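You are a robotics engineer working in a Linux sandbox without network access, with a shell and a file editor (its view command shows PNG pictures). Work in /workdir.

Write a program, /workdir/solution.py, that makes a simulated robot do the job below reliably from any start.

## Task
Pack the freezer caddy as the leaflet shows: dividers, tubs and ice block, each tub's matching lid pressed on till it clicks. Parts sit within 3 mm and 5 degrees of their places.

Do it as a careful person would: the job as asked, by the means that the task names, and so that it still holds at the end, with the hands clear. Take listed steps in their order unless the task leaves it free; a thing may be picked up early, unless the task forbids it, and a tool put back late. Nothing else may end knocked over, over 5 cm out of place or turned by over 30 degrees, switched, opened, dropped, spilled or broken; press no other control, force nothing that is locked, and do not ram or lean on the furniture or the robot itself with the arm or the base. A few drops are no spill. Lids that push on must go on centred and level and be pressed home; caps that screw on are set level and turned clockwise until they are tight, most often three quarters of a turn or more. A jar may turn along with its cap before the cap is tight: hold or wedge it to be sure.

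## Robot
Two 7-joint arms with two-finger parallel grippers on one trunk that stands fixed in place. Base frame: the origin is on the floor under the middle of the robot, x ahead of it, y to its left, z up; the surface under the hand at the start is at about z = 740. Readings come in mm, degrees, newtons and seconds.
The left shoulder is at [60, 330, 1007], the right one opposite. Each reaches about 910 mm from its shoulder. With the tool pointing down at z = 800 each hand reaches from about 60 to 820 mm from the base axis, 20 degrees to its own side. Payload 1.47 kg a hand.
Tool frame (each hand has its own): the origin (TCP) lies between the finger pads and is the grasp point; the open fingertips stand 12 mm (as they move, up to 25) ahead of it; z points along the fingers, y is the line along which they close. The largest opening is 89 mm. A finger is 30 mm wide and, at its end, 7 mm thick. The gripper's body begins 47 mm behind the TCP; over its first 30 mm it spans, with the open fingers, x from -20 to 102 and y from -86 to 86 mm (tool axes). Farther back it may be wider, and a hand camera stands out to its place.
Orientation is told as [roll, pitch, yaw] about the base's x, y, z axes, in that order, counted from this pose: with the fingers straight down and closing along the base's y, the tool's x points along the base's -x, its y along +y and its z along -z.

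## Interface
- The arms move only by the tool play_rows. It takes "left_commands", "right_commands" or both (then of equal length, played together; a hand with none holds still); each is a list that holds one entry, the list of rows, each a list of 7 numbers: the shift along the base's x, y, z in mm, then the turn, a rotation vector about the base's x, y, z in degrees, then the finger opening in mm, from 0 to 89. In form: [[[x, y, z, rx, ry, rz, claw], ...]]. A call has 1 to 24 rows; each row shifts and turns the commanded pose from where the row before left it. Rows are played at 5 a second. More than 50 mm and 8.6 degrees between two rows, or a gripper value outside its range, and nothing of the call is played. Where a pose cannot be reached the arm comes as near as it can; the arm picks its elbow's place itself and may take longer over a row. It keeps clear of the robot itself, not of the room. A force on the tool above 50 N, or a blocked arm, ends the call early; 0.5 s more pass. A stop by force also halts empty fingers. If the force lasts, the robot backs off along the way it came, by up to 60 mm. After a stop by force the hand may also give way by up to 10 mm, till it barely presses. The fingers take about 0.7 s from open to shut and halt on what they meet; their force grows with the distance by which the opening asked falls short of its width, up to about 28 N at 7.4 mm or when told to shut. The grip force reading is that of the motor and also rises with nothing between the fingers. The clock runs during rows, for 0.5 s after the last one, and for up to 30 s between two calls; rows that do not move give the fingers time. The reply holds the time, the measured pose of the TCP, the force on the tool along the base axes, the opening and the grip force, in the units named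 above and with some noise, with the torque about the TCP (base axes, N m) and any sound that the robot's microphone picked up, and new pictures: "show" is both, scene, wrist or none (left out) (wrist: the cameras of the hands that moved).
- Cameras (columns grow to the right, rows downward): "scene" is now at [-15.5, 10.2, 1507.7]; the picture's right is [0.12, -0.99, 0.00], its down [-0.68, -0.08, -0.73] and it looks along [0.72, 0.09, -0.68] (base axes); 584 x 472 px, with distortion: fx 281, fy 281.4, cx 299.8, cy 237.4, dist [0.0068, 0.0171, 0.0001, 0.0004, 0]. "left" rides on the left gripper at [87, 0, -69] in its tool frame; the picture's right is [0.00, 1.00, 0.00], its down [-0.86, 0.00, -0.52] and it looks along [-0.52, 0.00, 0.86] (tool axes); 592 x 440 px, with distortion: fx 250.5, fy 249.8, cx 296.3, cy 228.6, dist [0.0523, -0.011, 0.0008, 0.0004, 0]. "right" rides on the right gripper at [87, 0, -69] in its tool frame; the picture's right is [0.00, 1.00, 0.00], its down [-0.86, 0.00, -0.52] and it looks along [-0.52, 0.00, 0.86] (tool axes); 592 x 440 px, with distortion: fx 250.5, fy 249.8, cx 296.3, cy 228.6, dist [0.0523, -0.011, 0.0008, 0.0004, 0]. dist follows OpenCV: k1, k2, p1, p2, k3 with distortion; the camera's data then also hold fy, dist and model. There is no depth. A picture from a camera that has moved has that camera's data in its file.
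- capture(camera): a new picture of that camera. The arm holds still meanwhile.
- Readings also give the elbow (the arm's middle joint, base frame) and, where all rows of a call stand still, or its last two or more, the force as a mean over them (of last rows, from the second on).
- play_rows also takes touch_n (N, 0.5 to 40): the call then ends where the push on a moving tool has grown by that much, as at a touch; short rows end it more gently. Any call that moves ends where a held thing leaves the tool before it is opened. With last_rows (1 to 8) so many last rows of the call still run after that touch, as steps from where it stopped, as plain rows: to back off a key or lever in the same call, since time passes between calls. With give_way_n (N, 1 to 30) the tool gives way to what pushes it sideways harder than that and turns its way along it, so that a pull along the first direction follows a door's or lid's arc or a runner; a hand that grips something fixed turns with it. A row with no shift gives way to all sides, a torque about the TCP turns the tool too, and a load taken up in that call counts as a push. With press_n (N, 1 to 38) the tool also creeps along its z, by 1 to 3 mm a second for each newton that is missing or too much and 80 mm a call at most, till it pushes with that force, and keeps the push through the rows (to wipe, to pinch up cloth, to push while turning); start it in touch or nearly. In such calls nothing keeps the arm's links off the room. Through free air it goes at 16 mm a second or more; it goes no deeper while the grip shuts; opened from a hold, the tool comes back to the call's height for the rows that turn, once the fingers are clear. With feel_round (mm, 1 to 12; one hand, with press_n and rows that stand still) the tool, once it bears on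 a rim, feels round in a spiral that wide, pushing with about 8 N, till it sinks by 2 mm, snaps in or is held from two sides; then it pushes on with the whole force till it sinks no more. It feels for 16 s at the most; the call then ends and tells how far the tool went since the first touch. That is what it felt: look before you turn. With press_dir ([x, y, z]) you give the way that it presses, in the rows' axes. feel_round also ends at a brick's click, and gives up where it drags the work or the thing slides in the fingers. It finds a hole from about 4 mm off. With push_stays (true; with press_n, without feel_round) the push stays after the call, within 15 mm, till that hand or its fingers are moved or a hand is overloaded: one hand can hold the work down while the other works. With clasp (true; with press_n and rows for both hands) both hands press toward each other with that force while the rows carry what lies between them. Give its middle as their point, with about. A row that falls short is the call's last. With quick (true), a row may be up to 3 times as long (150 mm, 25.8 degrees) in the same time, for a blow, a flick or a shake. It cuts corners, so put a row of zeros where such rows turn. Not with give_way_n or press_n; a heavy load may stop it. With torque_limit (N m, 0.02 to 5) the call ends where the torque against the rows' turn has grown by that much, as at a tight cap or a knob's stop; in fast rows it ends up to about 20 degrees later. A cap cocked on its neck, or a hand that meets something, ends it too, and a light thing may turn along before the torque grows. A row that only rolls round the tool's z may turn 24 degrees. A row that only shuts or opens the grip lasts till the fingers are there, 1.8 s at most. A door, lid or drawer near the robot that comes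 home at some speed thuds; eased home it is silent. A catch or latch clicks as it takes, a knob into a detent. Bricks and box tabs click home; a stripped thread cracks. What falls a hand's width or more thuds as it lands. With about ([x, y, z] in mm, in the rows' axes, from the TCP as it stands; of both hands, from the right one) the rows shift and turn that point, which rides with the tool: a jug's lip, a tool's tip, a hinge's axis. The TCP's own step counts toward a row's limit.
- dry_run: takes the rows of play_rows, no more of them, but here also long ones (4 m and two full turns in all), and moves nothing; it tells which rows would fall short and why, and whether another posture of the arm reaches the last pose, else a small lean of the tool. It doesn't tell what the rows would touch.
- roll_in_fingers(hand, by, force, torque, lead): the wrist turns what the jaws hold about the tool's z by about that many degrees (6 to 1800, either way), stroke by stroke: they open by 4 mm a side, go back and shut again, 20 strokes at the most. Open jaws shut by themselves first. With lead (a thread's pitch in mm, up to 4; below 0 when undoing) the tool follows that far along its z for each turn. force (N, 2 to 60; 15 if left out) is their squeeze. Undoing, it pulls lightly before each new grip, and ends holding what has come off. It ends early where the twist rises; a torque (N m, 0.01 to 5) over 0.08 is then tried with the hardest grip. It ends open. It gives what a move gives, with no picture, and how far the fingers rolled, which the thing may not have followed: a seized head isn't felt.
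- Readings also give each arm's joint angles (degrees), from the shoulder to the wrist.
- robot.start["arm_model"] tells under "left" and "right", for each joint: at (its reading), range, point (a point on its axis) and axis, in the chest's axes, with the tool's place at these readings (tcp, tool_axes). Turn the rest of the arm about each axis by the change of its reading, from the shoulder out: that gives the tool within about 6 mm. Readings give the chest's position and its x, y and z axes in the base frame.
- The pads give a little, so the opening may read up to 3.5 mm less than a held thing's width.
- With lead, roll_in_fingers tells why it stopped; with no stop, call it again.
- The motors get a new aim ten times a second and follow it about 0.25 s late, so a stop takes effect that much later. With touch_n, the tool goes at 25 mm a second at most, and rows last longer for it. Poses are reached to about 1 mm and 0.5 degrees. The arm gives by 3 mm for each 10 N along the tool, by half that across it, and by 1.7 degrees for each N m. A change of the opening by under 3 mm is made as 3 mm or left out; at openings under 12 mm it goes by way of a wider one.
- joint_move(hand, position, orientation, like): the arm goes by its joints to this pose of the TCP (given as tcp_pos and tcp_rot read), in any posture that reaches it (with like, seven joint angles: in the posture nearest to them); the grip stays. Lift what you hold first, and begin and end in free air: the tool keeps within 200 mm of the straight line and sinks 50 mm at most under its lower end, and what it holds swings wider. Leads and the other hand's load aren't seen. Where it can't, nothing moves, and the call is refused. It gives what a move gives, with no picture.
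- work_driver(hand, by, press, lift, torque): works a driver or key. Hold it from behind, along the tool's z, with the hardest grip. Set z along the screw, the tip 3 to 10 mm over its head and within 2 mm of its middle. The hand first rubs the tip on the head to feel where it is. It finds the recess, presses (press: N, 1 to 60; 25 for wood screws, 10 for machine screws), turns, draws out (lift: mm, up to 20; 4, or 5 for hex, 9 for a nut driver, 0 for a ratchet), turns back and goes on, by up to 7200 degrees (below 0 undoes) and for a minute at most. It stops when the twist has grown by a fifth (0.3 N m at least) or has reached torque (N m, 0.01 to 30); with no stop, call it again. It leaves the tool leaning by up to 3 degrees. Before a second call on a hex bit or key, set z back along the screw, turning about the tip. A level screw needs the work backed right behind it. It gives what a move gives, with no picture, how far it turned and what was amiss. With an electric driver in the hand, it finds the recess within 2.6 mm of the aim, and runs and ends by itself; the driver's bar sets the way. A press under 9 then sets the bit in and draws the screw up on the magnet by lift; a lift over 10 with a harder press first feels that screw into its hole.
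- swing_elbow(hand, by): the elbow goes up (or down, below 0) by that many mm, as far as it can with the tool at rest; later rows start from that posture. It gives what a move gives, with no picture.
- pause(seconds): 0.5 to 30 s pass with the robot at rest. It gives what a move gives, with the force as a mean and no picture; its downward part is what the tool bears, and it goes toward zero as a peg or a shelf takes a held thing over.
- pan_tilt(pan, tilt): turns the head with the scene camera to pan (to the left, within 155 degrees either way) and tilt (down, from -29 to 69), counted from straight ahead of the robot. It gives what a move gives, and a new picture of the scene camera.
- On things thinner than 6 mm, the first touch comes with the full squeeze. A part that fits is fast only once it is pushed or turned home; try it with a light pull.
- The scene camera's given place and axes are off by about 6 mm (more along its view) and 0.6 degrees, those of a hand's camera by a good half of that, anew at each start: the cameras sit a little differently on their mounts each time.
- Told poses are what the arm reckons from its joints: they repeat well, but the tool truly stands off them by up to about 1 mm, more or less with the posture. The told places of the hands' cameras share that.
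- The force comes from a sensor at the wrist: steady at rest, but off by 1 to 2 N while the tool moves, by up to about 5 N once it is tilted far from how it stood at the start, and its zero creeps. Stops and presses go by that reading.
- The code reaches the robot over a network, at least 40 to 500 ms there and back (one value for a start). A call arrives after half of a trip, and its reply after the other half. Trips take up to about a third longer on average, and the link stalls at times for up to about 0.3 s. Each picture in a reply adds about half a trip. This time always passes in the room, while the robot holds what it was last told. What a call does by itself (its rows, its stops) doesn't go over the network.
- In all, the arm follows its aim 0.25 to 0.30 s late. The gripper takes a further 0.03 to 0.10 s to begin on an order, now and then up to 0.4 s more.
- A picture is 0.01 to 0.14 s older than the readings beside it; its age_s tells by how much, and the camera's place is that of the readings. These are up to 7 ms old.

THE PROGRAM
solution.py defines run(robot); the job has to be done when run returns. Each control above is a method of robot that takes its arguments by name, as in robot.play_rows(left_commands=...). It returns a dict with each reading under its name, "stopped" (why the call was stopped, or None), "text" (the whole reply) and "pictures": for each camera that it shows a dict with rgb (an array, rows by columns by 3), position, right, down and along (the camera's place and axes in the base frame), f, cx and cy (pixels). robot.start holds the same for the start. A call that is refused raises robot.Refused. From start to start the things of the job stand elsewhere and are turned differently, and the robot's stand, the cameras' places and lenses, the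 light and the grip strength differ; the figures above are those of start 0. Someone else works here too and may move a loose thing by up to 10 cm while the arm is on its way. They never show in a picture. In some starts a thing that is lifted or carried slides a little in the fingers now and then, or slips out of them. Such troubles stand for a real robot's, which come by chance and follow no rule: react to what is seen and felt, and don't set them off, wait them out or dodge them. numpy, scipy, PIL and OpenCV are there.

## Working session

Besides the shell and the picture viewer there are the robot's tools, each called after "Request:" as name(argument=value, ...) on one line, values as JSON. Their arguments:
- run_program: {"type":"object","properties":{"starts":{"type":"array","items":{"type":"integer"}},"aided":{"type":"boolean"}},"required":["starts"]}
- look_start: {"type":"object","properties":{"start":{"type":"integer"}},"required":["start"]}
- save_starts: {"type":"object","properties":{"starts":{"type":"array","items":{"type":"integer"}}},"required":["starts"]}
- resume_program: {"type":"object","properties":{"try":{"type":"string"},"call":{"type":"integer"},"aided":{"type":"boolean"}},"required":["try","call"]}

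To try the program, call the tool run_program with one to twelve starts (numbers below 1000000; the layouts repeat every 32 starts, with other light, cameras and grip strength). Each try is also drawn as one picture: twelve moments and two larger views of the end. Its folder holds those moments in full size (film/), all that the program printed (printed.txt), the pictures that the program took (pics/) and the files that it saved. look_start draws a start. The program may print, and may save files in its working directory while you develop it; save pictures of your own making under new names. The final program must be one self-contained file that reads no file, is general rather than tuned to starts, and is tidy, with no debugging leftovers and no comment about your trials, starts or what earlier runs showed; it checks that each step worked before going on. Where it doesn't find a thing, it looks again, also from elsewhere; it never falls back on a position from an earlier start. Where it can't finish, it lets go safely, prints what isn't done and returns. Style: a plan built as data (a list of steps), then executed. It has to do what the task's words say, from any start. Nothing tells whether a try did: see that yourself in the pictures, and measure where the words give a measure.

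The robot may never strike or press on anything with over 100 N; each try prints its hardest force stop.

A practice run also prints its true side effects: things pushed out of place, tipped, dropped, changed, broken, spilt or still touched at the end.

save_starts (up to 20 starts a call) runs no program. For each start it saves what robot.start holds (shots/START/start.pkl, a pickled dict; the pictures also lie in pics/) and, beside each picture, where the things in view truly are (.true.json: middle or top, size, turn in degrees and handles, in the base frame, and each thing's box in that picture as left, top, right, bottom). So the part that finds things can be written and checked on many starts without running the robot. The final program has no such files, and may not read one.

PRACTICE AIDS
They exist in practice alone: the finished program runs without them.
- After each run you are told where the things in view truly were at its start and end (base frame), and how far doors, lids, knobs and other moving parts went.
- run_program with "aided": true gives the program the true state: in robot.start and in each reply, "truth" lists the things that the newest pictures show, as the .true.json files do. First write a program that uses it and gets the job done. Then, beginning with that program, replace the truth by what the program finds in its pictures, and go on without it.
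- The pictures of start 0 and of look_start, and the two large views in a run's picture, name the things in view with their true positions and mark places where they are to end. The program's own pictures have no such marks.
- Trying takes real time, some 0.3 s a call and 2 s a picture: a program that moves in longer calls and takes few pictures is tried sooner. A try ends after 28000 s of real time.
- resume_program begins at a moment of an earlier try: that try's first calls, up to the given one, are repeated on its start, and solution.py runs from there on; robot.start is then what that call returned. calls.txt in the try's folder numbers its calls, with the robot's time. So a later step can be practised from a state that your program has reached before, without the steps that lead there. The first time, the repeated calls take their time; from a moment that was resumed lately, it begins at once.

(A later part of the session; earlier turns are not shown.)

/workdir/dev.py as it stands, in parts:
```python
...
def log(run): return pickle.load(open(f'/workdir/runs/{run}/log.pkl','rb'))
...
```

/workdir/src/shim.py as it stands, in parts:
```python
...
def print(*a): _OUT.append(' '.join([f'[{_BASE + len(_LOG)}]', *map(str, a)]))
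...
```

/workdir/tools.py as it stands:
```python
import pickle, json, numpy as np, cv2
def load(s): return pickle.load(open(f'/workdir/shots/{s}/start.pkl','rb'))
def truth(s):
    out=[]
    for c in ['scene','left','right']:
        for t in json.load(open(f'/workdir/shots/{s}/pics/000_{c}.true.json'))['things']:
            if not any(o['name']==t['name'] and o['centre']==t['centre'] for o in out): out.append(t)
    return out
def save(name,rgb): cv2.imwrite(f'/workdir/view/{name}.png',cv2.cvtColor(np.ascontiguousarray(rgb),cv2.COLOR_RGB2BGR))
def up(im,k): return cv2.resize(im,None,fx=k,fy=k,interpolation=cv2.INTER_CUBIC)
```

View /workdir/view/a.png

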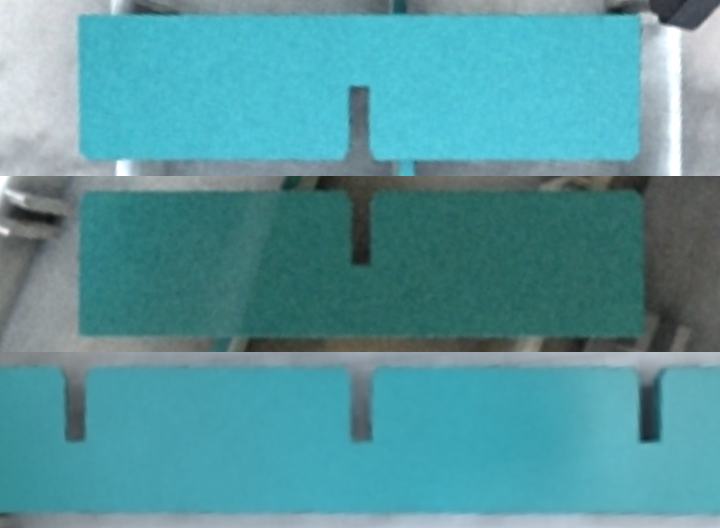

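```bash
cd /workdir && python3 - <<'EOF'
from dev import *
for run,calls in (('019_start22',(376,377,378)),('019_start23',(327,)),('019_start25',(400,401,402)),('019_start27',(303,326,327)),('019_start29',(364,365,366)),('019_start30',(190,191)),('019_start28',(444,445,446,472))):
    L=log(run)
    for c in calls:
        n,k,e=L[c-1]
        if n!='play_rows': print(run,c,n); continue
        side='left' if 'left_commands' in k else 'right'
        print(run[4:],c,side[0],np.array(k[side+'_commands'][0])[:,:6].sum(0).round().astype(int),np.int32(e[side+'_tcp_pos']),np.int32(e[side+'_tcp_rot']),'J',np.int32(e[side+'_joint angles']),'E',np.int32(e[side+'_elbow']),[l[:150] for l in e['text'].split('\n') if ':' not in l[:22] and 'joints allow' not in l])
EOF
```

```text
019_start22 376 capture
start22 377 r [  0 160   0   0   0   0] [560 -13 985] [   0   31 -179] J [-108  -82   61   74  -88  -87  175] E [ 193  -70 1070] ['right hand out of reach, approached as far as the arm can: row 4 (row 4: joint 7 at its end (1 is at the shoulder); short by 8.0 mm and 0.0 degrees)']
start22 378 r [-190 -366   14  -11   28   45] [560 -14 989] [   0   31 -179] J [-108  -81   61   74  -88  -88  175] E [ 193  -71 1072] ['right hand out of reach, approached as far as the arm can: row 1 (row 1: joint 7 at its end (1 is at the shoulder); short by 16.0 mm and 0.0 degrees)']
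start23 327 r [-130  130    0    0    0    0] [ 366 -396  841] [   0   30 -179] J [-20 -28  23 174  83   9 -77] E [ -23 -275 1288] ["right hand out of reach, approached as far as the arm can: row 6 (row 6: the arm would meet the robot's body; short by 11.0 mm and 0.0 degrees)"]
start25 400 r [ -79 -336   64  -12   28   45] [ 369 -379  999] [   0    0 -134] J [-100  -17   76  114 -161  -71  104] E [ 124 -262 1290] []
start25 401 r [ 101  138 -154   -1  -13  -95] [ 465 -249  854] [  0  14 135] J [-108  -95   71  120  -93  -94  175] E [202 -67 995] ['right hand out of reach, approached as far as the arm can: row 15 (row 15: joint 6, 7 at its end (1 is at the shoulder); short by 7.0 mm and 3.0 degre']
start25 402 r [ 121 -185  -11   12    7  -31] [ 472 -263  853] [  0  13 133] J [-112  -94   72  119  -93  -94  175] E [ 216  -77 1001] ['right hand out of reach, approached as far as the arm can: row 3 (row 3: joint 6, 7 at its end (1 is at the shoulder); short by 38.0 mm and 6.0 degree']
start27 303 r [ -80 -130    0    0    0    0] [ 525 -350  843] [   1   30 -180] J [-174   -2  169  153   -9   -6    6] E [ 125 -333 1297] ['right hand out of reach, approached as far as the arm can: row 2 (row 2: joint 1, 3 at its end (1 is at the shoulder); short by 23.0 mm and 1.0 degree']
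start27 326 r [-81 130   0   0   0   0] [ 374 -398  841] [  0  30 179] J [-174   26  173  176   57   -2  -59] E [ -20 -343 1293] ["right hand out of reach, approached as far as the arm can: row 4 (row 4: the arm would meet the robot's body; short by 19.0 mm and 0.0 degrees)"]
start27 327 r [ -5  19 159 -12  28  45] [ 374 -399  842] [  0  30 179] J [-176   26  174  176   58   -1  -60] E [ -22 -341 1292] ['right hand out of reach, approached as far as the arm can: row 1 (row 1: joint 1, 3 at its end (1 is at the shoulder); short by 25.0 mm and 0.0 degree']
019_start29 364 capture
start29 365 l [ 41 -37 -33   0   0   0] [560 129 865] [  0   6 137] J [ 12  16   9 116   0  41 -20] E [ 186  294 1274] []
start29 366 l [100 143  16   0   2  38] [653 275 864] [  0   3 175] J [ 6 27 -1 98  1 51  0] E [ 241  312 1242] []
start30 190 l [   0 -160    0    0    0    0] [560  50 986] [   0   30 -179] J [ 175  -58  -92   83   90  -85 -100] E [ 315  298 1157] ['left hand out of reach, approached as far as the arm can: row 5 (row 5: joint 1 at its end (1 is at the shoulder); short by 17.0 mm and 0.0 degrees)']
start30 191 l [-191  330   14   12   28  -45] [561  51 992] [   0   30 -179] J [ 175  -58  -91   82   91  -86 -100] E [ 313  297 1158] ['left hand out of reach, approached as far as the arm can: row 1 (row 1: joint 1 at its end (1 is at the shoulder); short by 14.0 mm and 0.0 degrees)']
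019_start28 444 capture
start28 445 l [-227   69  159   12   28  -45] [385 372 990] [  0   2 138] J [ 58 -54 -49 139 -38  82 -13] E [ -18  539 1202] ['the left forearm leant on something, up to 29 N', 'stopped in row 11 (left hand): the arm was blocked; the commanded pose is now the measured one']
start28 446 l [-15   8   9   2   2  -3] [385 372 993] [  0   2 138] J [ 58 -54 -49 138 -38  82 -13] E [ -19  539 1203] ['the left forearm leant on something, up to 28 N', 'stopped in row 2 (left hand): the arm was blocked; the commanded pose is now the measured one']
start28 472 l [-97 417  64  12  28 -45] [410 205 983] [  0  13 153] J [ 85 -54 -52 142 -47  69  30] E [  81  552 1204] ['the left forearm leant on something, up to 34 N', 'hardest press of base, trunk or arm so far: 31 N', 'stopped in row 10 (left hand): the arm was blocked (forearm on something outside); the commanded pose is now the measured one']
```

```bash
cd /workdir && cat > m15.py <<'EOF'
import sys
from dev import *
for run in sys.argv[1:]:
    L=log(run); last={}
    for i,(n,k,e) in enumerate(L):
        for side in ('left','right'):
            if side+'_joint angles' not in e: continue
            J=np.array(e[side+'_joint angles']); p=np.int32(e[side+'_tcp_pos']); r=np.int32(e[side+'_tcp_rot'])
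            if side in last:
                J0,p0,r0=last[side]
                for name,f in (('SH',lambda J:abs(J[2])>80),('WR',lambda J:J[5]<3 or abs(J[4])>100)):
                    if f(J) and not f(J0): print(run[4:],i+1,name,side[0],n[:4],'L' if e[side+'_grasp_force']>12 and e[side+'_finger_gap']>2 else ' ',p0,r0[1:],'->',p,r[1:],np.int32(J0[:3]),np.int32(J))
            last[side]=J,p,r
EOF
python3 m15.py $(ls runs | grep 019) | sed 's/  */ /g; s/\[ /[/g' | cut -c1-150
```

```text
start15 127 WR r play [721 -95 840] [31 -179] -> [640 -226 841] [31 -179] [42 40 -24] [33 22 -21 127 5 2 10]
start15 309 WR r play [589 -194 840] [31 -179] -> [509 -323 841] [31 -179] [16 14 -6] [8 2 -19 149 -68 -7 58]
start15 373 WR l play [448 -4 936] [31 -179] -> [516 237 840] [31 -179] [44 -1 1] [21 3 -18 145 -72 0 76]
start15 455 SH l play [477 72 936] [30 -180] -> [519 354 840] [30 179] [21 -7 13] [87 -25 -101 144 -90 13 65]
start15 456 WR l swin [519 354 840] [30 179] -> [519 354 840] [31 179] [87 -25 -101] [115 -7 -131 146 -72 -3 55]
start15 463 WR l play [519 94 841] [31 179] -> [389 225 840] [31 179] [152 -18 -123] [167 22 -156 171 -53 -2 66]
start20 170 SH r play [757 -113 848] [30 -88] -> [369 -379 1000] [0 -134] [-16 69 56] [-135 45 139 139 -28 80 -26]
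start20 190 WR l play [650 209 841] [31 -179] -> [520 339 841] [31 -180] [39 24 -25] [-7 1 6 154 3 -7 -3]
start20 228 WR l play [688 163 841] [31 179] -> [558 292 841] [31 179] [29 30 -15] [23 8 -21 146 -17 -5 20]
start20 243 WR l play [541 -23 935] [31 180] -> [533 235 840] [31 -180] [36 12 3] [19 6 -15 142 -68 0 72]
start20 270 WR r play [688 -89 841] [31 180] -> [607 -219 840] [31 180] [34 33 -14] [29 16 -20 133 -24 0 35]
start20 309 WR r play [552 -285 935] [30 179] -> [544 -233 840] [30 -179] [18 -8 -14] [20 7 -16 141 -60 0 65]
start20 315 SH r play [543 -494 841] [31 -179] -> [413 -364 841] [31 -179] [-81 18 55] [-176 17 162 174 -17 -8 3]
start20 332 WR r play [522 -228 841] [31 180] -> [603 -358 841] [31 -179] [-19 5 23] [-41 18 30 132 -56 2 41]
start20 337 SH r play [523 -488 841] [31 -179] -> [392 -358 840] [30 179] [-81 12 64] [-165 20 175 174 59 -8 -50]
start20 354 WR l play [534 172 936] [31 179] -> [615 358 840] [31 179] [27 -6 -9] [-9 15 7 135 5 -2 -8]
start20 360 SH l play [615 99 840] [31 -179] -> [484 228 840] [31 180] [56 26 -33] [115 10 -102 158 -21 -6 36]
start20 360 WR l play [615 99 840] [31 -179] -> [484 228 840] [31 180] [56 26 -33] [115 10 -102 158 -21 -6 36]
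start20 375 WR l play [558 126 936] [30 -180] -> [613 351 841] [30 -179] [38 0 -14] [-7 15 5 135 2 -1 -5]
start20 381 SH l play [612 91 841] [31 -180] -> [482 220 840] [31 180] [56 26 -33] [115 10 -102 157 -26 -6 42]
start20 381 WR l play [612 91 841] [31 -180] -> [482 220 840] [31 180] [56 26 -33] [115 10 -102 157 -26 -6 42]
start20 436 WR r play [618 -423 840] [31 179] -> [489 -292 841] [31 179] [-52 23 36] [-25 0 18 150 -82 -4 75]
start20 440 SH r play [619 -292 840] [31 179] -> [370 -380 1000] [0 -134] [-25 19 24] [-131 47 136 138 -30 81 -23]
start22 171 WR l play [492 218 935] [31 -179] -> [604 380 841] [31 -179] [26 -17 -12] [-5 14 4 135 32 0 -33]
start22 177 SH l play [603 120 841] [31 179] -> [473 249 840] [31 179] [65 26 -41] [130 9 -111 161 15 -7 4]
start22 177 WR l play [603 120 841] [31 179] -> [473 249 840] [31 179] [65 26 -41] [130 9 -111 161 15 -7 4]
start22 209 WR l play [680 143 840] [31 179] -> [550 273 841] [31 179] [45 32 -27] [45 8 -36 148 5 -5 5]
start22 244 SH l play [520 180 936] [31 179] -> [543 469 840] [30 179] [44 -10 -26] [105 -14 -124 145 0 -2 -23]
start22 244 WR l play [520 180 936] [31 179] -> [543 469 840] [30 179] [44 -10 -26] [105 -14 -124 145 0 -2 -23]
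start22 251 WR l swin [412 339 841] [31 -179] -> [412 339 841] [31 -179] [46 -32 -66] [16 -15 -37 162 -97 -2 76]
start22 271 WR r play [609 -163 841] [31 179] -> [528 -292 841] [31 179] [5 18 9] [-4 4 -1 145 -69 -3 64]
start22 292 WR r play [694 -168 841] [31 -180] -> [614 -298 841] [31 -179] [2 30 12] [-12 16 10 131 -48 1 44]
start22 298 SH r play [614 -168 841] [30 179] -> [430 -360 846] [20 -136] [3 19 10] [-127 30 109 156 -25 26 -38]
start22 313 SH r play [369 -380 1000] [0 -134] -> [451 -107 841] [30 -179] [4 -33 -10] [-57 -15 88 151 -32 3 66]
start22 315 WR r play [451 -107 841] [30 -179] -> [531 -237 840] [31 179] [-57 -15 88] [-114 -8 121 148 -30 -4 41]
start22 322 SH r play [341 -236 841] [31 180] -> [451 -236 841] [30 179] [-23 -26 39] [-78 -12 84 141 -137 -12 150]
start22 325 SH r play [369 -379 999] [0 -134] -> [458 -240 842] [0 -169] [-79 -4 67] [-120 -43 112 108 -134 -61 142]
start22 339 SH r play [369 -379 1000] [0 -135] -> [480 -61 840] [31 179] [-100 -18 75] [-80 -55 95 118 -109 -40 162]
start22 350 SH r play [349 -191 841] [31 -179] -> [480 -191 841] [31 -179] [-35 -30 57] [-88 -24 96 135 -118 -18 140]
start22 369 SH r play [370 -379 999] [0 -135] -> [561 -420 985] [30 179] [-101 -19 76] [-135 -27 99 106 -123 -51 121]
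start22 379 SH r play [560 -14 989] [31 -179] -> [457 -145 842] [0 -155] [-108 -81 61] [-106 -65 95 104 -112 -79 127]
start22 386 SH r play [369 -380 999] [0 -134] -> [595 -311 842] [0 179] [-96 -15 75] [-151 -68 111 63 -119 -82 151]
start22 422 SH r play [370 -379 999] [0 -135] -> [561 -420 985] [30 -179] [-91 -9 75] [-137 -23 103 105 -129 -49 125]
start23 68 SH l play [789 118 866] [29 85] -> [417 -47 915] [29 -176] [11 61 -6] [132 23 -82 129 -2 30 60]
start23 132 WR r play [684 -69 840] [30 180] -> [605 -198 840] [31 -179] [30 34 -7] [27 17 -17 131 -36 2 48]
start23 146 SH r play L [755 -114 864] [30 -88] -> [466 -80 913] [29 -86] [-14 66 51] [-66 33 92 133 -9 37 -64]
start23 175 WR l play [554 -22 937] [30 179] -> [577 269 841] [30 179] [39 14 0] [12 11 -11 139 -40 -2 43]
start23 227 WR l play [546 119 935] [31 -179] -> [616 414 840] [30 -179] [19 0 5] [-28 17 19 133 4 0 -15]
start23 233 SH l play [615 154 841] [30 -179] -> [485 283 840] [30 -179] [47 22 -29] [118 6 -119 158 -37 -8 39]
start23 233 WR l play [615 154 841] [30 -179] -> [485 283 840] [30 -179] [47 22 -29] [118 6 -119 158 -37 -8 39]
start23 252 WR l play [607 355 841] [31 -179] -> [527 226 840] [31 -179] [44 21 -42] [83 15 -58 145 57 -1 -28]
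start23 254 SH l play [527 226 840] [31 -179] -> [397 355 840] [31 -180] [83 15 -58] [141 27 -128 167 95 13 -76]
start23 257 WR l play [396 355 840] [31 -180] -> [526 356 840] [31 180] [161 20 -148] [152 -4 -146 149 50 -6 -47]
start23 279 WR r play [631 -423 841] [30 179] -> [502 -292 841] [30 179] [-46 23 32] [-10 1 4 148 -77 -3 71]
start23 299 WR r play [688 -204 841] [31 179] -> [608 -335 841] [31 -179] [-2 28 12] [-21 16 14 133 -43 0 34]
start23 305 SH r play [609 -205 840] [30 -179] -> [476 -490 846] [20 -135] [2 17 5] [-111 34 83 137 -26 36 -55]
start23 319 WR r play [433 -236 936] [30 -179] -> [480 -249 841] [30 -179] [-4 -34 24] [-54 -8 67 160 -5 -7 20]
start23 322 WR r swin [560 -379 841] [30 -179] -> [560 -379 841] [30 -179] [-78 24 63] [-38 9 28 145 -17 -4 5]
start23 325 SH r swin [479 -509 841] [30 -179] -> [480 -510 841] [31 -179] [-114 19 79] [-103 7 83 148 58 4 -79]
start23 377 WR l play [530 104 935] [31 -180] -> [605 340 840] [31 179] [25 -1 2] [-11 14 7 137 -15 -2 10]
start23 385 WR l play [474 210 840] [30 180] -> [605 211 840] [30 179] [74 -4 -65] [31 16 -21 133 -24 0 37]
start23 404 SH r play [560 -120 985] [30 179] -> [560 40 985] [30 179] [-46 -9 70] [-84 -25 118 106 4 36 39]
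start23 442 WR r play [691 -197 841] [30 -180] -> [611 -327 841] [30 180] [14 28 -3] [-8 15 5 135 -24 -1 20]
start23 446 WR r play [480 -196 841] [31 -179] -> [611 -196 841] [30 -179] [56 -1 -44] [29 17 -18 130 -30 2 43]
start25 223 SH r play [560 -233 935] [30 179] -> [536 34 840] [30 179] [-48 -10 61] [-90 -34 130 119 10 15 41]
start25 228 WR r play [616 -97 840] [30 179] -> [537 -227 841] [30 179] [-136 -24 158] [-130 -8 137 144 -49 -2 58]
start25 252 WR r play [704 -174 841] [30 180] -> [623 -303 841] [30 180] [14 31 -2] [-3 17 2 132 -27 0 26]
start25 267 WR r play L [720 -300 847] [30 -149] -> [506 -80 847] [30 -143] [-24 34 27] [0 9 28 143 8 -1 -17]
start25 271 WR r play L [578 -25 835] [29 -143] -> [578 -25 821] [29 -143] [18 23 11] [19 25 10 124 -1 1 -8]
start25 297 WR r play [493 -486 847] [29 44] -> [518 -249 847] [30 -170] [17 22 -29] [14 1 -8 152 -18 -4 16]
start25 302 WR r play [487 -118 840] [31 -179] -> [567 -249 840] [31 180] [13 4 11] [-1 10 3 137 -63 1 64]
start25 309 SH r play [358 -249 841] [31 179] -> [488 -249 840] [31 -179] [-27 -25 33] [-95 -16 94 142 -106 -14 114]
start25 313 SH r play [370 -380 999] [0 -134] -> [444 -377 842] [0 174] [-79 -5 66] [-137 -39 111 114 -136 -58 137]
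start25 338 WR l play [446 100 936] [31 -179] -> [526 344 841] [31 -179] [4 -17 30] [-25 3 15 151 -34 -7 25]
start25 346 WR l play [395 215 841] [31 179] -> [526 214 841] [31 -179] [57 -24 -46] [56 7 -48 144 -57 0 67]
start25 359 WR l play [442 18 936] [30 -179] -> [528 239 840] [30 179] [48 -4 -4] [26 5 -23 144 -65 0 69]
start25 387 SH r play [370 -379 1000] [0 -134] -> [554 -388 842] [0 174] [-80 -5 66] [-154 -56 118 80 -129 -72 144]
start25 421 SH r play [364 6 841] [31 -179] -> [445 -124 841] [31 179] [-60 -85 79] [-76 -78 80 137 -86 -62 141]
start25 441 SH r play [370 -379 1000] [0 -134] -> [560 -419 985] [30 -180] [-76 -4 64] [-136 -24 102 106 -128 -49 124]
start26 245 WR r play [724 -131 841] [31 -180] -> [643 -260 840] [31 -180] [18 36 -2] [6 20 -2 126 -29 2 33]
start26 295 WR r play [599 -348 840] [31 -179] -> [519 -477 840] [31 -179] [-44 18 34] [-94 19 64 145 -50 0 14]
start26 298 SH r play [519 -477 840] [31 -179] -> [388 -348 840] [31 179] [-84 12 68] [-159 19 175 171 77 -10 -64]
start26 335 SH l play [534 85 882] [14 52] -> [495 85 936] [31 179] [-32 38 65] [-105 7 138 136 -46 28 69]
start26 340 WR l play [370 380 999] [0 134] -> [546 298 841] [31 -180] [4 -32 -10] [28 6 -26 149 -9 -6 13]
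start26 346 SH l play [546 38 841] [31 179] -> [415 169 840] [30 -180] [77 24 -44] [153 18 -127 164 -28 -1 57]
start26 346 WR l play [546 38 841] [31 179] -> [415 169 840] [30 -180] [77 24 -44] [153 18 -127 164 -28 -1 57]
start26 428 WR l play [433 -41 936] [31 -179] -> [481 235 840] [31 -179] [40 2 11] [13 -1 -9 149 -83 1 86]
start26 454 SH r play [561 -119 986] [30 -179] -> [560 39 985] [31 -179] [-50 -11 74] [-82 -26 116 107 6 35 37]
start27 70 SH r play L [371 -22 914] [19 -166] -> [368 -24 831] [20 -166] [-6 -20 55] [-39 -9 87 149 -10 14 44]
start27 257 WR r play [628 -101 841] [31 179] -> [547 -232 841] [31 179] [18 24 3] [12 8 -7 140 -64 1 69]
start27 279 WR r play [698 -195 841] [30 -179] -> [618 -324 840] [30 -179] [10 29 0] [-11 16 7 133 -28 0 23]
start27 285 SH r play [619 -195 841] [31 -179] -> [475 -462 846] [20 -124] [24 18 -13] [-107 23 82 138 -5 35 -77]
start27 299 WR r play [406 -206 936] [30 179] -> [458 -201 841] [31 179] [10 -36 14] [-48 -13 64 160 -32 -4 52]
start27 301 SH r play [458 -201 841] [31 179] -> [538 -332 841] [31 -180] [-48 -13 64] [-176 -4 172 150 -16 -7 13]
start27 319 WR r play [381 -158 936] [30 179] -> [422 -214 840] [30 179] [15 -37 19] [-26 -17 43 167 -29 -5 48]
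start27 323 SH r play [503 -345 840] [31 179] -> [421 -474 840] [30 179] [-45 0 33] [-137 32 93 158 -78 9 26]
start27 324 WR r swin [421 -474 840] [30 179] -> [422 -474 841] [30 179] [-137 32 93] [-149 19 114 166 -17 -3 -19]
start28 170 WR l play [572 96 936] [31 -179] -> [592 245 841] [31 -179] [40 5 -14] [22 13 -17 137 -28 -1 36]
start28 251 WR r play [723 -183 841] [30 -179] -> [642 -312 840] [31 179] [20 33 -9] [0 19 0 129 -10 0 10]
start28 272 WR r play [658 -257 841] [31 -179] -> [578 -386 841] [31 -179] [-9 23 13] [-42 13 29 140 -38 -2 22]
start28 286 WR r play L [535 -455 847] [30 129] -> [519 -156 847] [30 -135] [-8 5 -4] [-52 15 70 145 11 2 -41]
start28 394 SH r play [560 -120 985] [31 179] -> [560 40 985] [30 179] [-52 -13 76] [-81 -27 114 106 8 36 35]
start28 435 WR l play [543 189 936] [30 -179] -> [597 441 841] [30 179] [6 -6 10] [-27 15 18 134 31 1 -42]
start28 439 WR l play [677 310 841] [30 179] -> [597 181 841] [31 179] [13 24 -9] [55 20 -37 133 9 0 13]
start28 441 SH l play [597 181 841] [31 179] -> [466 310 841] [31 179] [55 20 -37] [169 6 -163 165 7 -9 -1]
start28 460 SH l play [369 381 1000] [0 135] -> [500 214 842] [0 166] [58 -55 -47] [127 -21 -111 128 -27 47 21]
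start29 186 WR l play [712 125 841] [30 179] -> [582 256 841] [31 179] [44 38 -27] [40 13 -29 140 10 -3 2]
start29 201 WR l play [532 5 936] [30 179] -> [510 260 840] [31 -179] [62 9 -25] [41 3 -42 147 -73 -2 73]
start29 370 WR l play [660 371 936] [31 179] -> [602 408 841] [31 180] [-2 10 -1] [-19 14 14 135 26 -1 -33]
start29 376 SH l play [603 148 841] [31 179] -> [472 278 840] [31 179] [60 23 -38] [142 7 -130 163 8 -9 4]
start29 376 WR l play [603 148 841] [31 179] -> [472 278 840] [31 179] [60 23 -38] [142 7 -130 163 8 -9 4]
start29 394 WR l play [698 465 840] [30 179] -> [618 334 841] [31 179] [-6 29 -4] [14 16 -9 132 32 0 -27]
start29 431 WR r play [558 -363 847] [30 129] -> [470 -55 846] [30 -147] [22 9 -22] [19 6 8 145 -31 -2 27]
start29 447 WR l play [472 -15 936] [30 179] -> [377 210 841] [30 179] [24 3 20] [2 -22 11 170 -66 2 79]
start30 119 WR l play [452 158 935] [31 179] -> [488 300 842] [31 179] [14 -20 11] [-24 0 15 150 -85 -5 77]
start30 167 WR l play [557 438 841] [30 -179] -> [638 308 841] [31 -179] [-6 9 0] [24 20 -17 127 37 2 -27]
start30 171 SH l play [557 179 841] [31 -179] -> [427 309 841] [31 -179] [75 19 -50] [163 10 -141 158 99 -5 -77]
start30 177 SH l play [370 379 999] [0 135] -> [457 524 844] [9 -155] [101 -55 -65] [100 -53 -98 114 113 -63 -125]
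start30 183 SH l swin [561 479 986] [31 179] -> [561 480 987] [31 179] [101 -54 -79] [102 -32 -100 98 141 -46 -167]
start31 125 WR r play [685 -119 841] [30 -179] -> [604 -248 841] [30 -179] [32 31 -14] [23 15 -16 135 -20 0 28]
start31 152 SH r play [601 -165 841] [30 179] -> [369 -380 1000] [0 -134] [-21 22 37] [-124 53 133 138 -35 85 -18]
start31 235 WR r play [559 -214 935] [31 -179] -> [620 -228 841] [31 -179] [17 -4 -5] [16 17 -10 129 -35 2 43]
start31 241 SH r play [619 -488 841] [30 179] -> [489 -358 840] [30 179] [-53 23 34] [-137 2 124 158 -36 -8 23]
start31 241 WR r play [619 -488 841] [30 179] -> [489 -358 840] [30 179] [-53 23 34] [-137 2 124 158 -36 -8 23]
start31 258 WR r play [526 -166 840] [31 -180] -> [607 -296 841] [30 180] [4 7 10] [-16 16 13 132 -51 1 46]
start31 262 SH r play [527 -426 841] [31 -180] -> [397 -296 840] [31 -180] [-79 11 57] [-143 26 132 167 -94 12 77]
start31 264 WR r play [397 -296 840] [31 -180] -> [526 -296 840] [31 -180] [-143 26 132] [-148 -4 143 148 -52 -6 49]
start31 280 WR r play [484 -351 935] [30 -179] -> [487 -300 840] [30 -179] [2 -22 -5] [-40 -4 44 161 -2 -8 7]
start31 289 WR r play [358 -429 841] [31 179] -> [488 -429 840] [31 179] [-35 -30 27] [-36 0 32 148 81 2 -85]
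start31 327 SH r play [369 -380 999] [0 -134] -> [446 68 840] [31 179] [-28 -33 15] [-61 -45 112 124 37 23 31]
start31 332 WR r play [526 -62 841] [31 179] -> [447 -191 841] [31 179] [-102 -18 132] [-41 -12 55 157 -57 -2 74]
start31 338 SH r play [447 -61 841] [31 -180] -> [369 -380 1000] [0 -135] [-36 14 74] [-107 69 129 136 -47 99 -5]
start31 472 SH r play [369 -380 999] [0 -135] -> [340 -2 839] [30 -179] [-30 -34 17] [-28 -52 95 146 56 27 23]
start6 129 WR l play [557 112 936] [31 -179] -> [617 249 840] [31 -180] [44 1 -19] [22 17 -15 133 -14 0 23]
start6 229 WR l play [652 386 841] [31 -180] -> [571 256 840] [31 180] [18 23 -19] [52 14 -36 140 43 -2 -24]
start6 233 SH l play [442 386 841] [31 180] -> [572 387 841] [31 -180] [31 -13 -33] [150 -10 -155 143 11 -4 -18]
start6 282 WR r play [456 -87 840] [31 179] -> [537 -218 841] [31 180] [37 2 -6] [22 7 -16 141 -66 1 72]
start6 336 WR l play [430 198 935] [31 -179] -> [512 341 841] [30 180] [-2 -32 27] [-16 2 25 151 56 -6 -48]
start6 363 WR l play [706 337 841] [31 179] -> [625 207 841] [31 -179] [12 29 -11] [47 22 -31 128 20 2 0]
start6 424 WR l play [435 115 936] [31 179] -> [481 405 841] [31 179] [-1 -23 36] [53 -8 -69 160 -8 -8 -9]
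start6 427 WR l swin [560 275 840] [31 -179] -> [560 276 840] [30 -179] [76 23 -61] [59 14 -42 140 60 0 -40]
start6 430 SH l swin [481 145 840] [31 -179] -> [481 146 841] [31 -179] [113 24 -74] [108 12 -86 150 -40 0 65]
start6 430 WR l swin [481 145 840] [31 -179] -> [481 146 841] [31 -179] [113 24 -74] [108 12 -86 150 -40 0 65]
start6 435 WR l play [350 275 840] [30 -180] -> [480 276 841] [31 -179] [12 -34 -19] [6 -1 -10 151 -85 -2 81]
```

```bash
cd /workdir && wc -l src/*.py && cat src/a_geometry.py src/b_vision.py
```

```text
  120 src/a_geometry.py
  283 src/b_vision.py
  141 src/c_things.py
  206 src/d_arm.py
  103 src/e_grips.py
  353 src/f_packer.py
   33 src/g_plan.py
   55 src/shim.py
 1294 total
"""Packs the freezer caddy as its leaflet shows: dividers, tubs, lids and ice block.

Lengths are in mm, angles in degrees and forces in N.
"""
import itertools
from collections import Counter
from dataclasses import dataclass

import cv2
import numpy as np
from scipy.optimize import least_squares
from scipy.spatial.transform import Rotation

# ---------------------------------------------------------------- geometry

X, Y, Z = np.eye(3)
FINGERS_DOWN = np.diag([-1.0, 1.0, -1.0])
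CAMERA_IN_TOOL = np.array([87.0, 0.0, -69.0])
CAMERA_TILT = 31.0              # tilt of the tool at which its camera looks straight down
TABLE = 740.0
FLOOR = TABLE + 4.0             # inside the trays, the rack and the caddy
CLEAR = TABLE + 78.0            # above everything that stands on the table


class Trouble(Exception):
    """A step did not go as it should."""


def turn(vector):
    """The matrix of a rotation vector."""
    return cv2.Rodrigues(np.radians(np.asarray(vector, float)))[0]


def turn_vector(matrix):
    return Rotation.from_matrix(matrix).as_rotvec(degrees=True)


def unit(v):
    return v / np.maximum(np.linalg.norm(v, axis=-1, keepdims=True), 1e-9)


def wrap(angle, period=360.0):
    return (angle + period / 2) % period - period / 2


def heading(v):
    return float(np.degrees(np.arctan2(v[1], v[0])))


def flat_distance(a, b):
    return float(np.hypot(a[0] - b[0], a[1] - b[1]))


class Pose:
    """A frame: its origin p and its axes, the columns of R."""

    def __init__(self, p=(0, 0, 0), R=np.eye(3)):
        self.p, self.R = np.array(p, float), np.array(R, float)

    def __matmul__(self, other):
        return Pose(self.world(other.p), self.R @ other.R)

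    def inverse(self):
        return Pose(-self.p @ self.R, self.R.T)

    def world(self, points):
        return np.asarray(points, float) @ self.R.T + self.p

    def local(self, points):
        return (np.asarray(points, float) - self.p) @ self.R

    def shifted(self, by):
        return Pose(self.p + by, self.R)

    def nudged(self, x):
        """Shifted by x[:3] and turned by x[3:], both in its own axes."""
        return self @ Pose(x[:3], turn(x[3:]))

    @property
    def yaw(self):
        return heading(self.R[:, 0])


def upright(p, yaw=0.0):
    return Pose(p, turn(Z * yaw))


def tool_axes(yaw, tilt=0.0):
    """Fingers down, turned by yaw, with the camera's side raised by tilt."""
    return turn(Z * yaw) @ turn(Y * tilt) @ FINGERS_DOWN


def camera_over(point, yaw, tilt=CAMERA_TILT):
    """The tool pose that brings the hand's camera to this point."""
    R = tool_axes(yaw, tilt)
    return Pose(point - R @ CAMERA_IN_TOOL, R)


def fingertip(gap):
    """How far the fingertips stand ahead of the TCP; they ride on 55 mm links."""
    return float(np.sqrt(55.0 ** 2 - (gap / 2 - 9.0) ** 2) - 29.75)


def corners(xs, ys, zs):
    return np.array(list(itertools.product(xs, ys, zs)), float)


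def circle(radius, z=0.0, count=24):
    a = np.arange(count) * 2 * np.pi / count
    return np.c_[radius * np.cos(a), radius * np.sin(a), np.full(count, float(z))]


def gripper_hulls(gap):
    """Convex pieces of the gripper, in the tool frame."""
    tip, half = fingertip(gap), gap / 2
    finger = [corners((-15, 15), (half, half + 7), (tip, tip - 39)),
              corners((-9, 9), (half, half + 13), (tip - 7, tip - 40)),
              np.r_[corners((-15, 15), (half + 3, half + 18), (tip - 37,)),
                    corners((-15, 15), (14, half + 48), (tip - 72,))]]
    return finger + [hull * (1, -1, 1) for hull in finger] + [corners((-24, 24), (-50, 50), (-43, -80))]


# ---------------------------------------------------------------- pictures

HUES = {"red": (5, 17), "yellow": (42, 13), "green": (103, 34), "teal": (184, 19), "blue": (215, 13)}


class View:
    """A picture of a hand's camera, with the camera's corrected place."""

    def __init__(self, picture, tool, gap, mount=np.zeros(6), white=np.ones(3)):
        self.rgb = picture["rgb"].astype(np.float32) / np.float32(white)
        self.K = np.array([[picture["f"], 0, picture["cx"]],
                           [0, picture.get("fy", picture["f"]), picture["cy"]], [0, 0, 1.0]])
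        self.dist = np.array(picture.get("dist", np.zeros(5)), float)
        u, _, vt = np.linalg.svd(np.c_[picture["right"], picture["down"], picture["along"]])
        self.told = Pose(picture["position"], u @ vt)
        self.tool, self.gap = tool, gap
        self.maps = {}
        self.remount(mount)

    def remount(self, mount):
        self.camera = self.told.nudged(mount)
        self.free = np.zeros(self.rgb.shape[:2], np.uint8)
        self.free[3:-3, 3:-3] = 1
        self.free = self.without([self.tool.world(hull) for hull in gripper_hulls(self.gap)])

    def without(self, hulls):
        """The mask of usable pixels, less those that the convex hulls cover."""
        covered = np.zeros_like(self.free)
        for hull in hulls:
            cv2.fillConvexPoly(covered, cv2.convexHull(np.int32(np.round(self.project(hull)))), 1)
        return self.free & (1 - cv2.dilate(covered, np.ones((7, 7), np.uint8)))

    def project(self, points):
        q = self.camera.local(points)
        xy = q[..., :2] / np.maximum(q[..., 2:], 1e-3)
        k1, k2, p1, p2, k3 = self.dist
        r = np.minimum((xy * xy).sum(-1), 3.0)
        x, y = np.clip(xy[..., 0], -20, 20), np.clip(xy[..., 1], -20, 20)
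        gain = 1 + r * (k1 + r * (k2 + r * k3))
        return np.stack([self.K[0, 0] * (x * gain + 2 * p1 * x * y + p2 * (r + 2 * x * x)) + self.K[0, 2],
                         self.K[1, 1] * (y * gain + 2 * p2 * x * y + p1 * (r + 2 * y * y)) + self.K[1, 2]], -1)

    def sees(self, points):
        return bool(sample(self.free, self.project(points)).all())

    def channel(self, name):
        """A map in which things of that colour stand out; "white" is brightness."""
        if name not in self.maps:
            r, g, b = cv2.split(cv2.GaussianBlur(self.rgb, (0, 0), 0.7))
            self.maps[name] = {"red": lambda: r - (g + b) / 2, "yellow": lambda: (r + g) / 2 - b,
                               "green": lambda: 1.5 * (g - 0.35 * r - 0.65 * b),
                               "teal": lambda: np.minimum(g, b) - r, "blue": lambda: b - (r + g) / 2,
                               "white": lambda: 80 * np.log((r + g + b) / 3 + 20)}[name]()
        return self.maps[name]

    def coloured(self, name):
        """How surely each pixel has that colour, from 0 to 1."""
        if "hsv" not in self.maps:
            self.maps["hsv"] = cv2.cvtColor(cv2.GaussianBlur(self.rgb, (0, 0), 1.0), cv2.COLOR_RGB2HSV)
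        hue, saturation, value = cv2.split(self.maps["hsv"])
        middle, width = HUES[name]
        least = {"green": 0.1, "teal": 0.2}.get(name, 0.3)
        return (np.clip((width - np.abs(wrap(hue - middle))) / 4 + 0.5, 0, 1)
                * np.clip((saturation * value / (value + 5) - least) / 0.15, 0, 1)).astype(np.float32)

    def tinted(self, name):
        """How surely each pixel has at least a tint of that colour, as food has behind a tub's wall."""
        r, g, b = cv2.split(np.log(cv2.GaussianBlur(self.rgb, (0, 0), 1.2) + 12))
        green, warm = (tint - np.median(tint) for tint in (g - (r + b) / 2, r - b))
        tests = {"red": (-green - 0.055, warm / 4 + 0.02),
                 "yellow": (warm / 5 - 0.055, green + 0.01, warm / 2 - green),
                 "green": (green - 0.045, green - np.abs(warm) / 2 + 0.01)}[name]
        return np.clip(np.min(tests, 0) / 0.04 + 0.5, 0, 1)

    def bright_lines(self):
        """How surely each pixel lies on a thin bright line, from 0 to 1."""
        lines = cv2.morphologyEx(self.channel("white"), cv2.MORPH_TOPHAT, np.ones((9, 9), np.uint8))
        return np.clip((lines - 2) / 8, 0, 1)


def sample(image, pixels):
    pixels = np.asarray(pixels, np.float32)
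    if pixels.ndim == 2:
        return sample(image, pixels[None])[0]
    return cv2.remap(image, pixels[..., 0], pixels[..., 1], cv2.INTER_LINEAR)


class Grid:
    """A level raster, on which pictures are laid out as seen from above."""

    def __init__(self, middle, reach, step):
        self.step, self.low = step, np.asarray(middle[:2], float) - reach
        self.xy = self.low + np.stack(np.meshgrid(*[np.arange(0, 2 * r, step) for r in np.broadcast_to(reach, 2)]), -1)

    def lay(self, view, image, z):
        """The image on the plane at height z, and where on that plane the view sees."""
        pixels = view.project(np.dstack([self.xy, np.full(self.xy.shape[:2], z)]))
        return sample(image, pixels), sample(view.free, pixels) > 0

    def point(self, column, row, z):
        return np.r_[self.low + self.step * np.array([column, row]), z]


# ---------------------------------------------------------------- camera mounts

def texture_matches(views, half=14, search=10):
    """Pairs of views with the rays in which both see the same patches of the table."""
    grid = Grid(np.mean([view.tool.p for view in views], 0), 280, 1.2)
    layers = []
    for view in views:
        layer, seen = grid.lay(view, view.channel("white"), TABLE)
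        inner = cv2.erode(np.uint8(seen), np.ones((2 * (half + search) + 1,) * 2, np.uint8), borderValue=0)
        layers.append((cv2.GaussianBlur(layer, (0, 0), 1.0) - cv2.GaussianBlur(layer, (0, 0), 6), inner > 0))
    matches, wide = [], half + search
    for a, b in itertools.combinations(range(len(views)), 2):
        pairs = []
        for i, j in 20 * np.argwhere((layers[a][1] & layers[b][1])[::20, ::20]):
            patch = layers[a][0][i - half:i + half + 1, j - half:j + half + 1]
            if patch.std() < 0.5:
                continue
            score = cv2.matchTemplate(layers[b][0][i - wide:i + wide + 1, j - wide:j + wide + 1],
                                      patch, cv2.TM_CCOEFF_NORMED)
            _, best, _, (column, row) = cv2.minMaxLoc(score)
            if best < 0.8 or not 0 < min(column, row) <= max(column, row) < 2 * search:
                continue
            w = score[row - 1:row + 2, column - 1:column + 2]
            cross = (w[0, 0] + w[2, 2] - w[0, 2] - w[2, 0]) / 4
            bend = np.array([[w[1, 0] - 2 * best + w[1, 2], cross], [cross, w[0, 1] - 2 * best + w[2, 1]]])
            if np.linalg.eigvalsh(bend)[1] < -0.02:
                fine = np.linalg.solve(bend, [(w[1, 0] - w[1, 2]) / 2, (w[0, 1] - w[2, 1]) / 2])
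                pairs.append((grid.point(j, i, TABLE),
                              grid.point(j + column - search + fine[0], i + row - search + fine[1], TABLE)))
        if pairs:
            here, there = np.array(pairs).transpose(1, 0, 2)
            matches.append((a, b, views[a].camera.local(here), views[b].camera.local(there)))
    return matches


def find_mount(views):
    """How the camera truly sits on the hand: the correction with which all views agree on the table."""
    def on_table(camera, rays):
        d = rays @ camera.R.T
        return camera.p[:2] + d[:, :2] * (TABLE - camera.p[2]) / d[:, 2:]

    def misses(x):
        cameras = [view.told.nudged(x) for view in views]
        return np.concatenate([(on_table(cameras[a], here) - on_table(cameras[b], there)).ravel()
                               for a, b, here, there in matches] + [x / (8, 8, 12, 1, 1, 1)])

    mount = np.zeros(6)
    for scale in (1.5, 0.5):
        matches = texture_matches(views)
        if len(matches) < len(views):
            return None
        mount = least_squares(misses, mount, loss="cauchy", f_scale=scale).x
        for view in views:
            view.remount(mount)
    return mount if np.median(np.abs(misses(mount))) < 0.7 else None


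# ---------------------------------------------------------------- outlines

@dataclass
class Edges:
    """Points on a thing's rounded edges, each between two faces with the normals side and top."""
    points: np.ndarray
    along: np.ndarray
    side: np.ndarray
    top: np.ndarray
    rounding: float
    colour: str
    window: tuple = ()          # the radius and height of a level disc that the points must be seen against

    def outline(self, eye):
        """The points that are on the outline as seen from eye, and their outward normals."""
        out = unit(np.cross(self.along, eye - self.points))
        out *= np.sign((out * (self.side + self.top)).sum(1))[:, None]
        on = ((out * self.side).sum(1) >= 0) & ((out * self.top).sum(1) >= -0.02)
        if self.window:
            rays = self.points - eye
            on &= np.hypot(*(eye + rays * (self.window[1] - eye[2]) / rays[:, 2:]).T[:2]) < self.window[0]
        inner = self.points - self.rounding * (self.side + self.top)
        return (inner + self.rounding * out)[on], self.along[on], out[on]


def box_edges(size, rounding, colour, pitch, margin=4.0, top_only=False):
    """The edges of a box that stands on the origin."""
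    half, rows = np.array(size) / 2, []
    for k, (i, j) in enumerate(((1, 2), (0, 2), (0, 1))):
        reach = max(half[k] - margin, 0.0)
        for t, si, sj in itertools.product(np.linspace(-reach, reach, int(2 * reach / pitch) + 1), (-1, 1), (-1, 1)):
            if not top_only or (j == 2 and sj > 0):
                along, side, top = np.eye(3)[k], si * np.eye(3)[i], sj * np.eye(3)[j]
                rows.append((t * along + (side + top) * half + Z * half[2], along, side, top))
    return Edges(*np.array(rows).transpose(1, 0, 2), rounding, colour)


def ring_edges(radius, levels, rounding, colour, window=(), count=64):
    """Level circles round the origin; each level is (z, 1 for a top edge, -1 for a foot, 0 for a bare disc)."""
    side = np.tile(circle(1, 0, count), (len(levels), 1))
    z, facing = np.repeat(np.array(levels, float), count, 0).T
    return Edges(radius * side + np.outer(z, Z), np.cross(Z, side), side, np.outer(facing, Z), rounding, colour, window)


@dataclass
class Fit:
    pose: Pose
    support: float              # the share of the outline in sight that lies on an edge
    count: int                  # the number of points on an edge
    witnesses: int              # the number of views that have a fair share of them
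    change: np.ndarray          # the shift and turn from the guess
    doubt: np.ndarray           # how far these may be off

    def __bool__(self):
        return self.support > 0.55 and self.count > 15


def edge_points(view, free, edges, pose, reach):
    """Searches the picture across the outline; gives the edges found and the number of points in sight."""
    points, along, out = edges.outline(pose.local(view.camera.p))
    if not len(points):
        return None, 0
    pixels = view.project(pose.world(points))
    tangent = unit(view.project(pose.world(points + 0.2 * along)) - pixels)
    normal = tangent[:, ::-1] * (1, -1)
    scale = ((view.project(pose.world(points + 0.2 * out)) - pixels) * normal).sum(1) / 0.2
    normal *= np.sign(scale)[:, None]
    seen = sample(free, pixels) > 0
    if not seen.any():
        return None, 0
    points, pixels, tangent, normal = points[seen], pixels[seen], tangent[seen], normal[seen]
    span = max(reach * np.median(np.abs(scale[seen])), 2.0)
    steps = np.arange(-np.ceil(span) - 1, np.ceil(span) + 1.1, 0.5)
    line = pixels[:, None] + normal[:, None] * steps[:, None]
    profile = sum(sample(view.channel(edges.colour), line + k * tangent[:, None]) for k in (-1.5, 0, 1.5)) / 3
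    fall = (profile[:, :-4] - profile[:, 4:]) / 2 * (sample(free, line)[:, 2:-2] > 0)
    steps, rows = steps[2:-2], np.arange(len(points))
    best = np.clip((fall * np.exp(-0.5 * (steps / span) ** 2)).argmax(1), 1, len(steps) - 2)
    for _ in range(3):
        best = np.clip(best + np.argmax([fall[rows, best + k] for k in (-1, 0, 1)], 0) - 1, 1, len(steps) - 2)
    before, peak, after = (fall[rows, best + k] for k in (-1, 0, 1))
    good = (peak > max(1.5, 0.2 * np.percentile(peak, 75))) & (peak >= before) & (peak >= after)
    offset = steps[best] + 0.25 * (before - after) / np.minimum(before - 2 * peak + after, -1e-6)
    return (view, points[good], (pixels + normal * offset[:, None])[good], normal[good]), len(points)


def fit_outline(views, shape, guess, freedom, reaches=(6, 3, 1.5), hiding=(), axes=None):
    """Moves a shape (a list of Edges) from the guess till its outline lies on the edges in the views.

    freedom tells how far the guess may be off along and about the axes (its own, if none are given).
    hiding lists the hulls of things that stand in front.
    """
    freedom, axes = np.array(freedom, float), axes or guess
    basis, offset = np.diag(freedom)[:, freedom > 0], axes.inverse() @ guess
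    masks = [view.without(hiding) for view in views]

    def moved(x):
        return axes.nudged(basis @ x) @ offset

    def misses(x):
        pose = moved(x)
        return np.concatenate([((view.project(pose.world(points)) - pixels) * normal).sum(1)
                               for view, points, pixels, normal in found])

    x = np.zeros(basis.shape[1])
    for reach in reaches:
        results = [edge_points(view, mask, edges, moved(x), reach)
                   for view, mask in zip(views, masks) for edges in shape]
        found = [result for result, count in results if count and len(result[1])]
        if sum(len(result[1]) for result in found) < 8:
            return Fit(guess, 0.0, 0, 0, 0 * freedom, freedom)
        for _ in range(5):
            miss = misses(x)
            slope = np.array([misses(x + 1e-3 * e) - miss for e in np.eye(len(x))]).T / 1e-3
            weight = 1 / (1 + (miss / max(0.5, 1.5 * np.median(np.abs(miss)))) ** 2)
            stiffness = slope.T @ (slope * weight[:, None]) + np.eye(len(x))
            x = x - np.linalg.solve(stiffness, slope.T @ (weight * miss) + x)
    hits = Counter(itertools.compress([view for view, points, _, _ in found for _ in points], np.abs(misses(x)) < 1.2))
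    count = sum(hits.values())
    doubt = np.sqrt(np.diag(basis @ np.linalg.inv(stiffness) @ basis.T))
    return Fit(moved(x), count / sum(n for _, n in results), count, sum(n > 15 for n in hits.values()), basis @ x, doubt)
```

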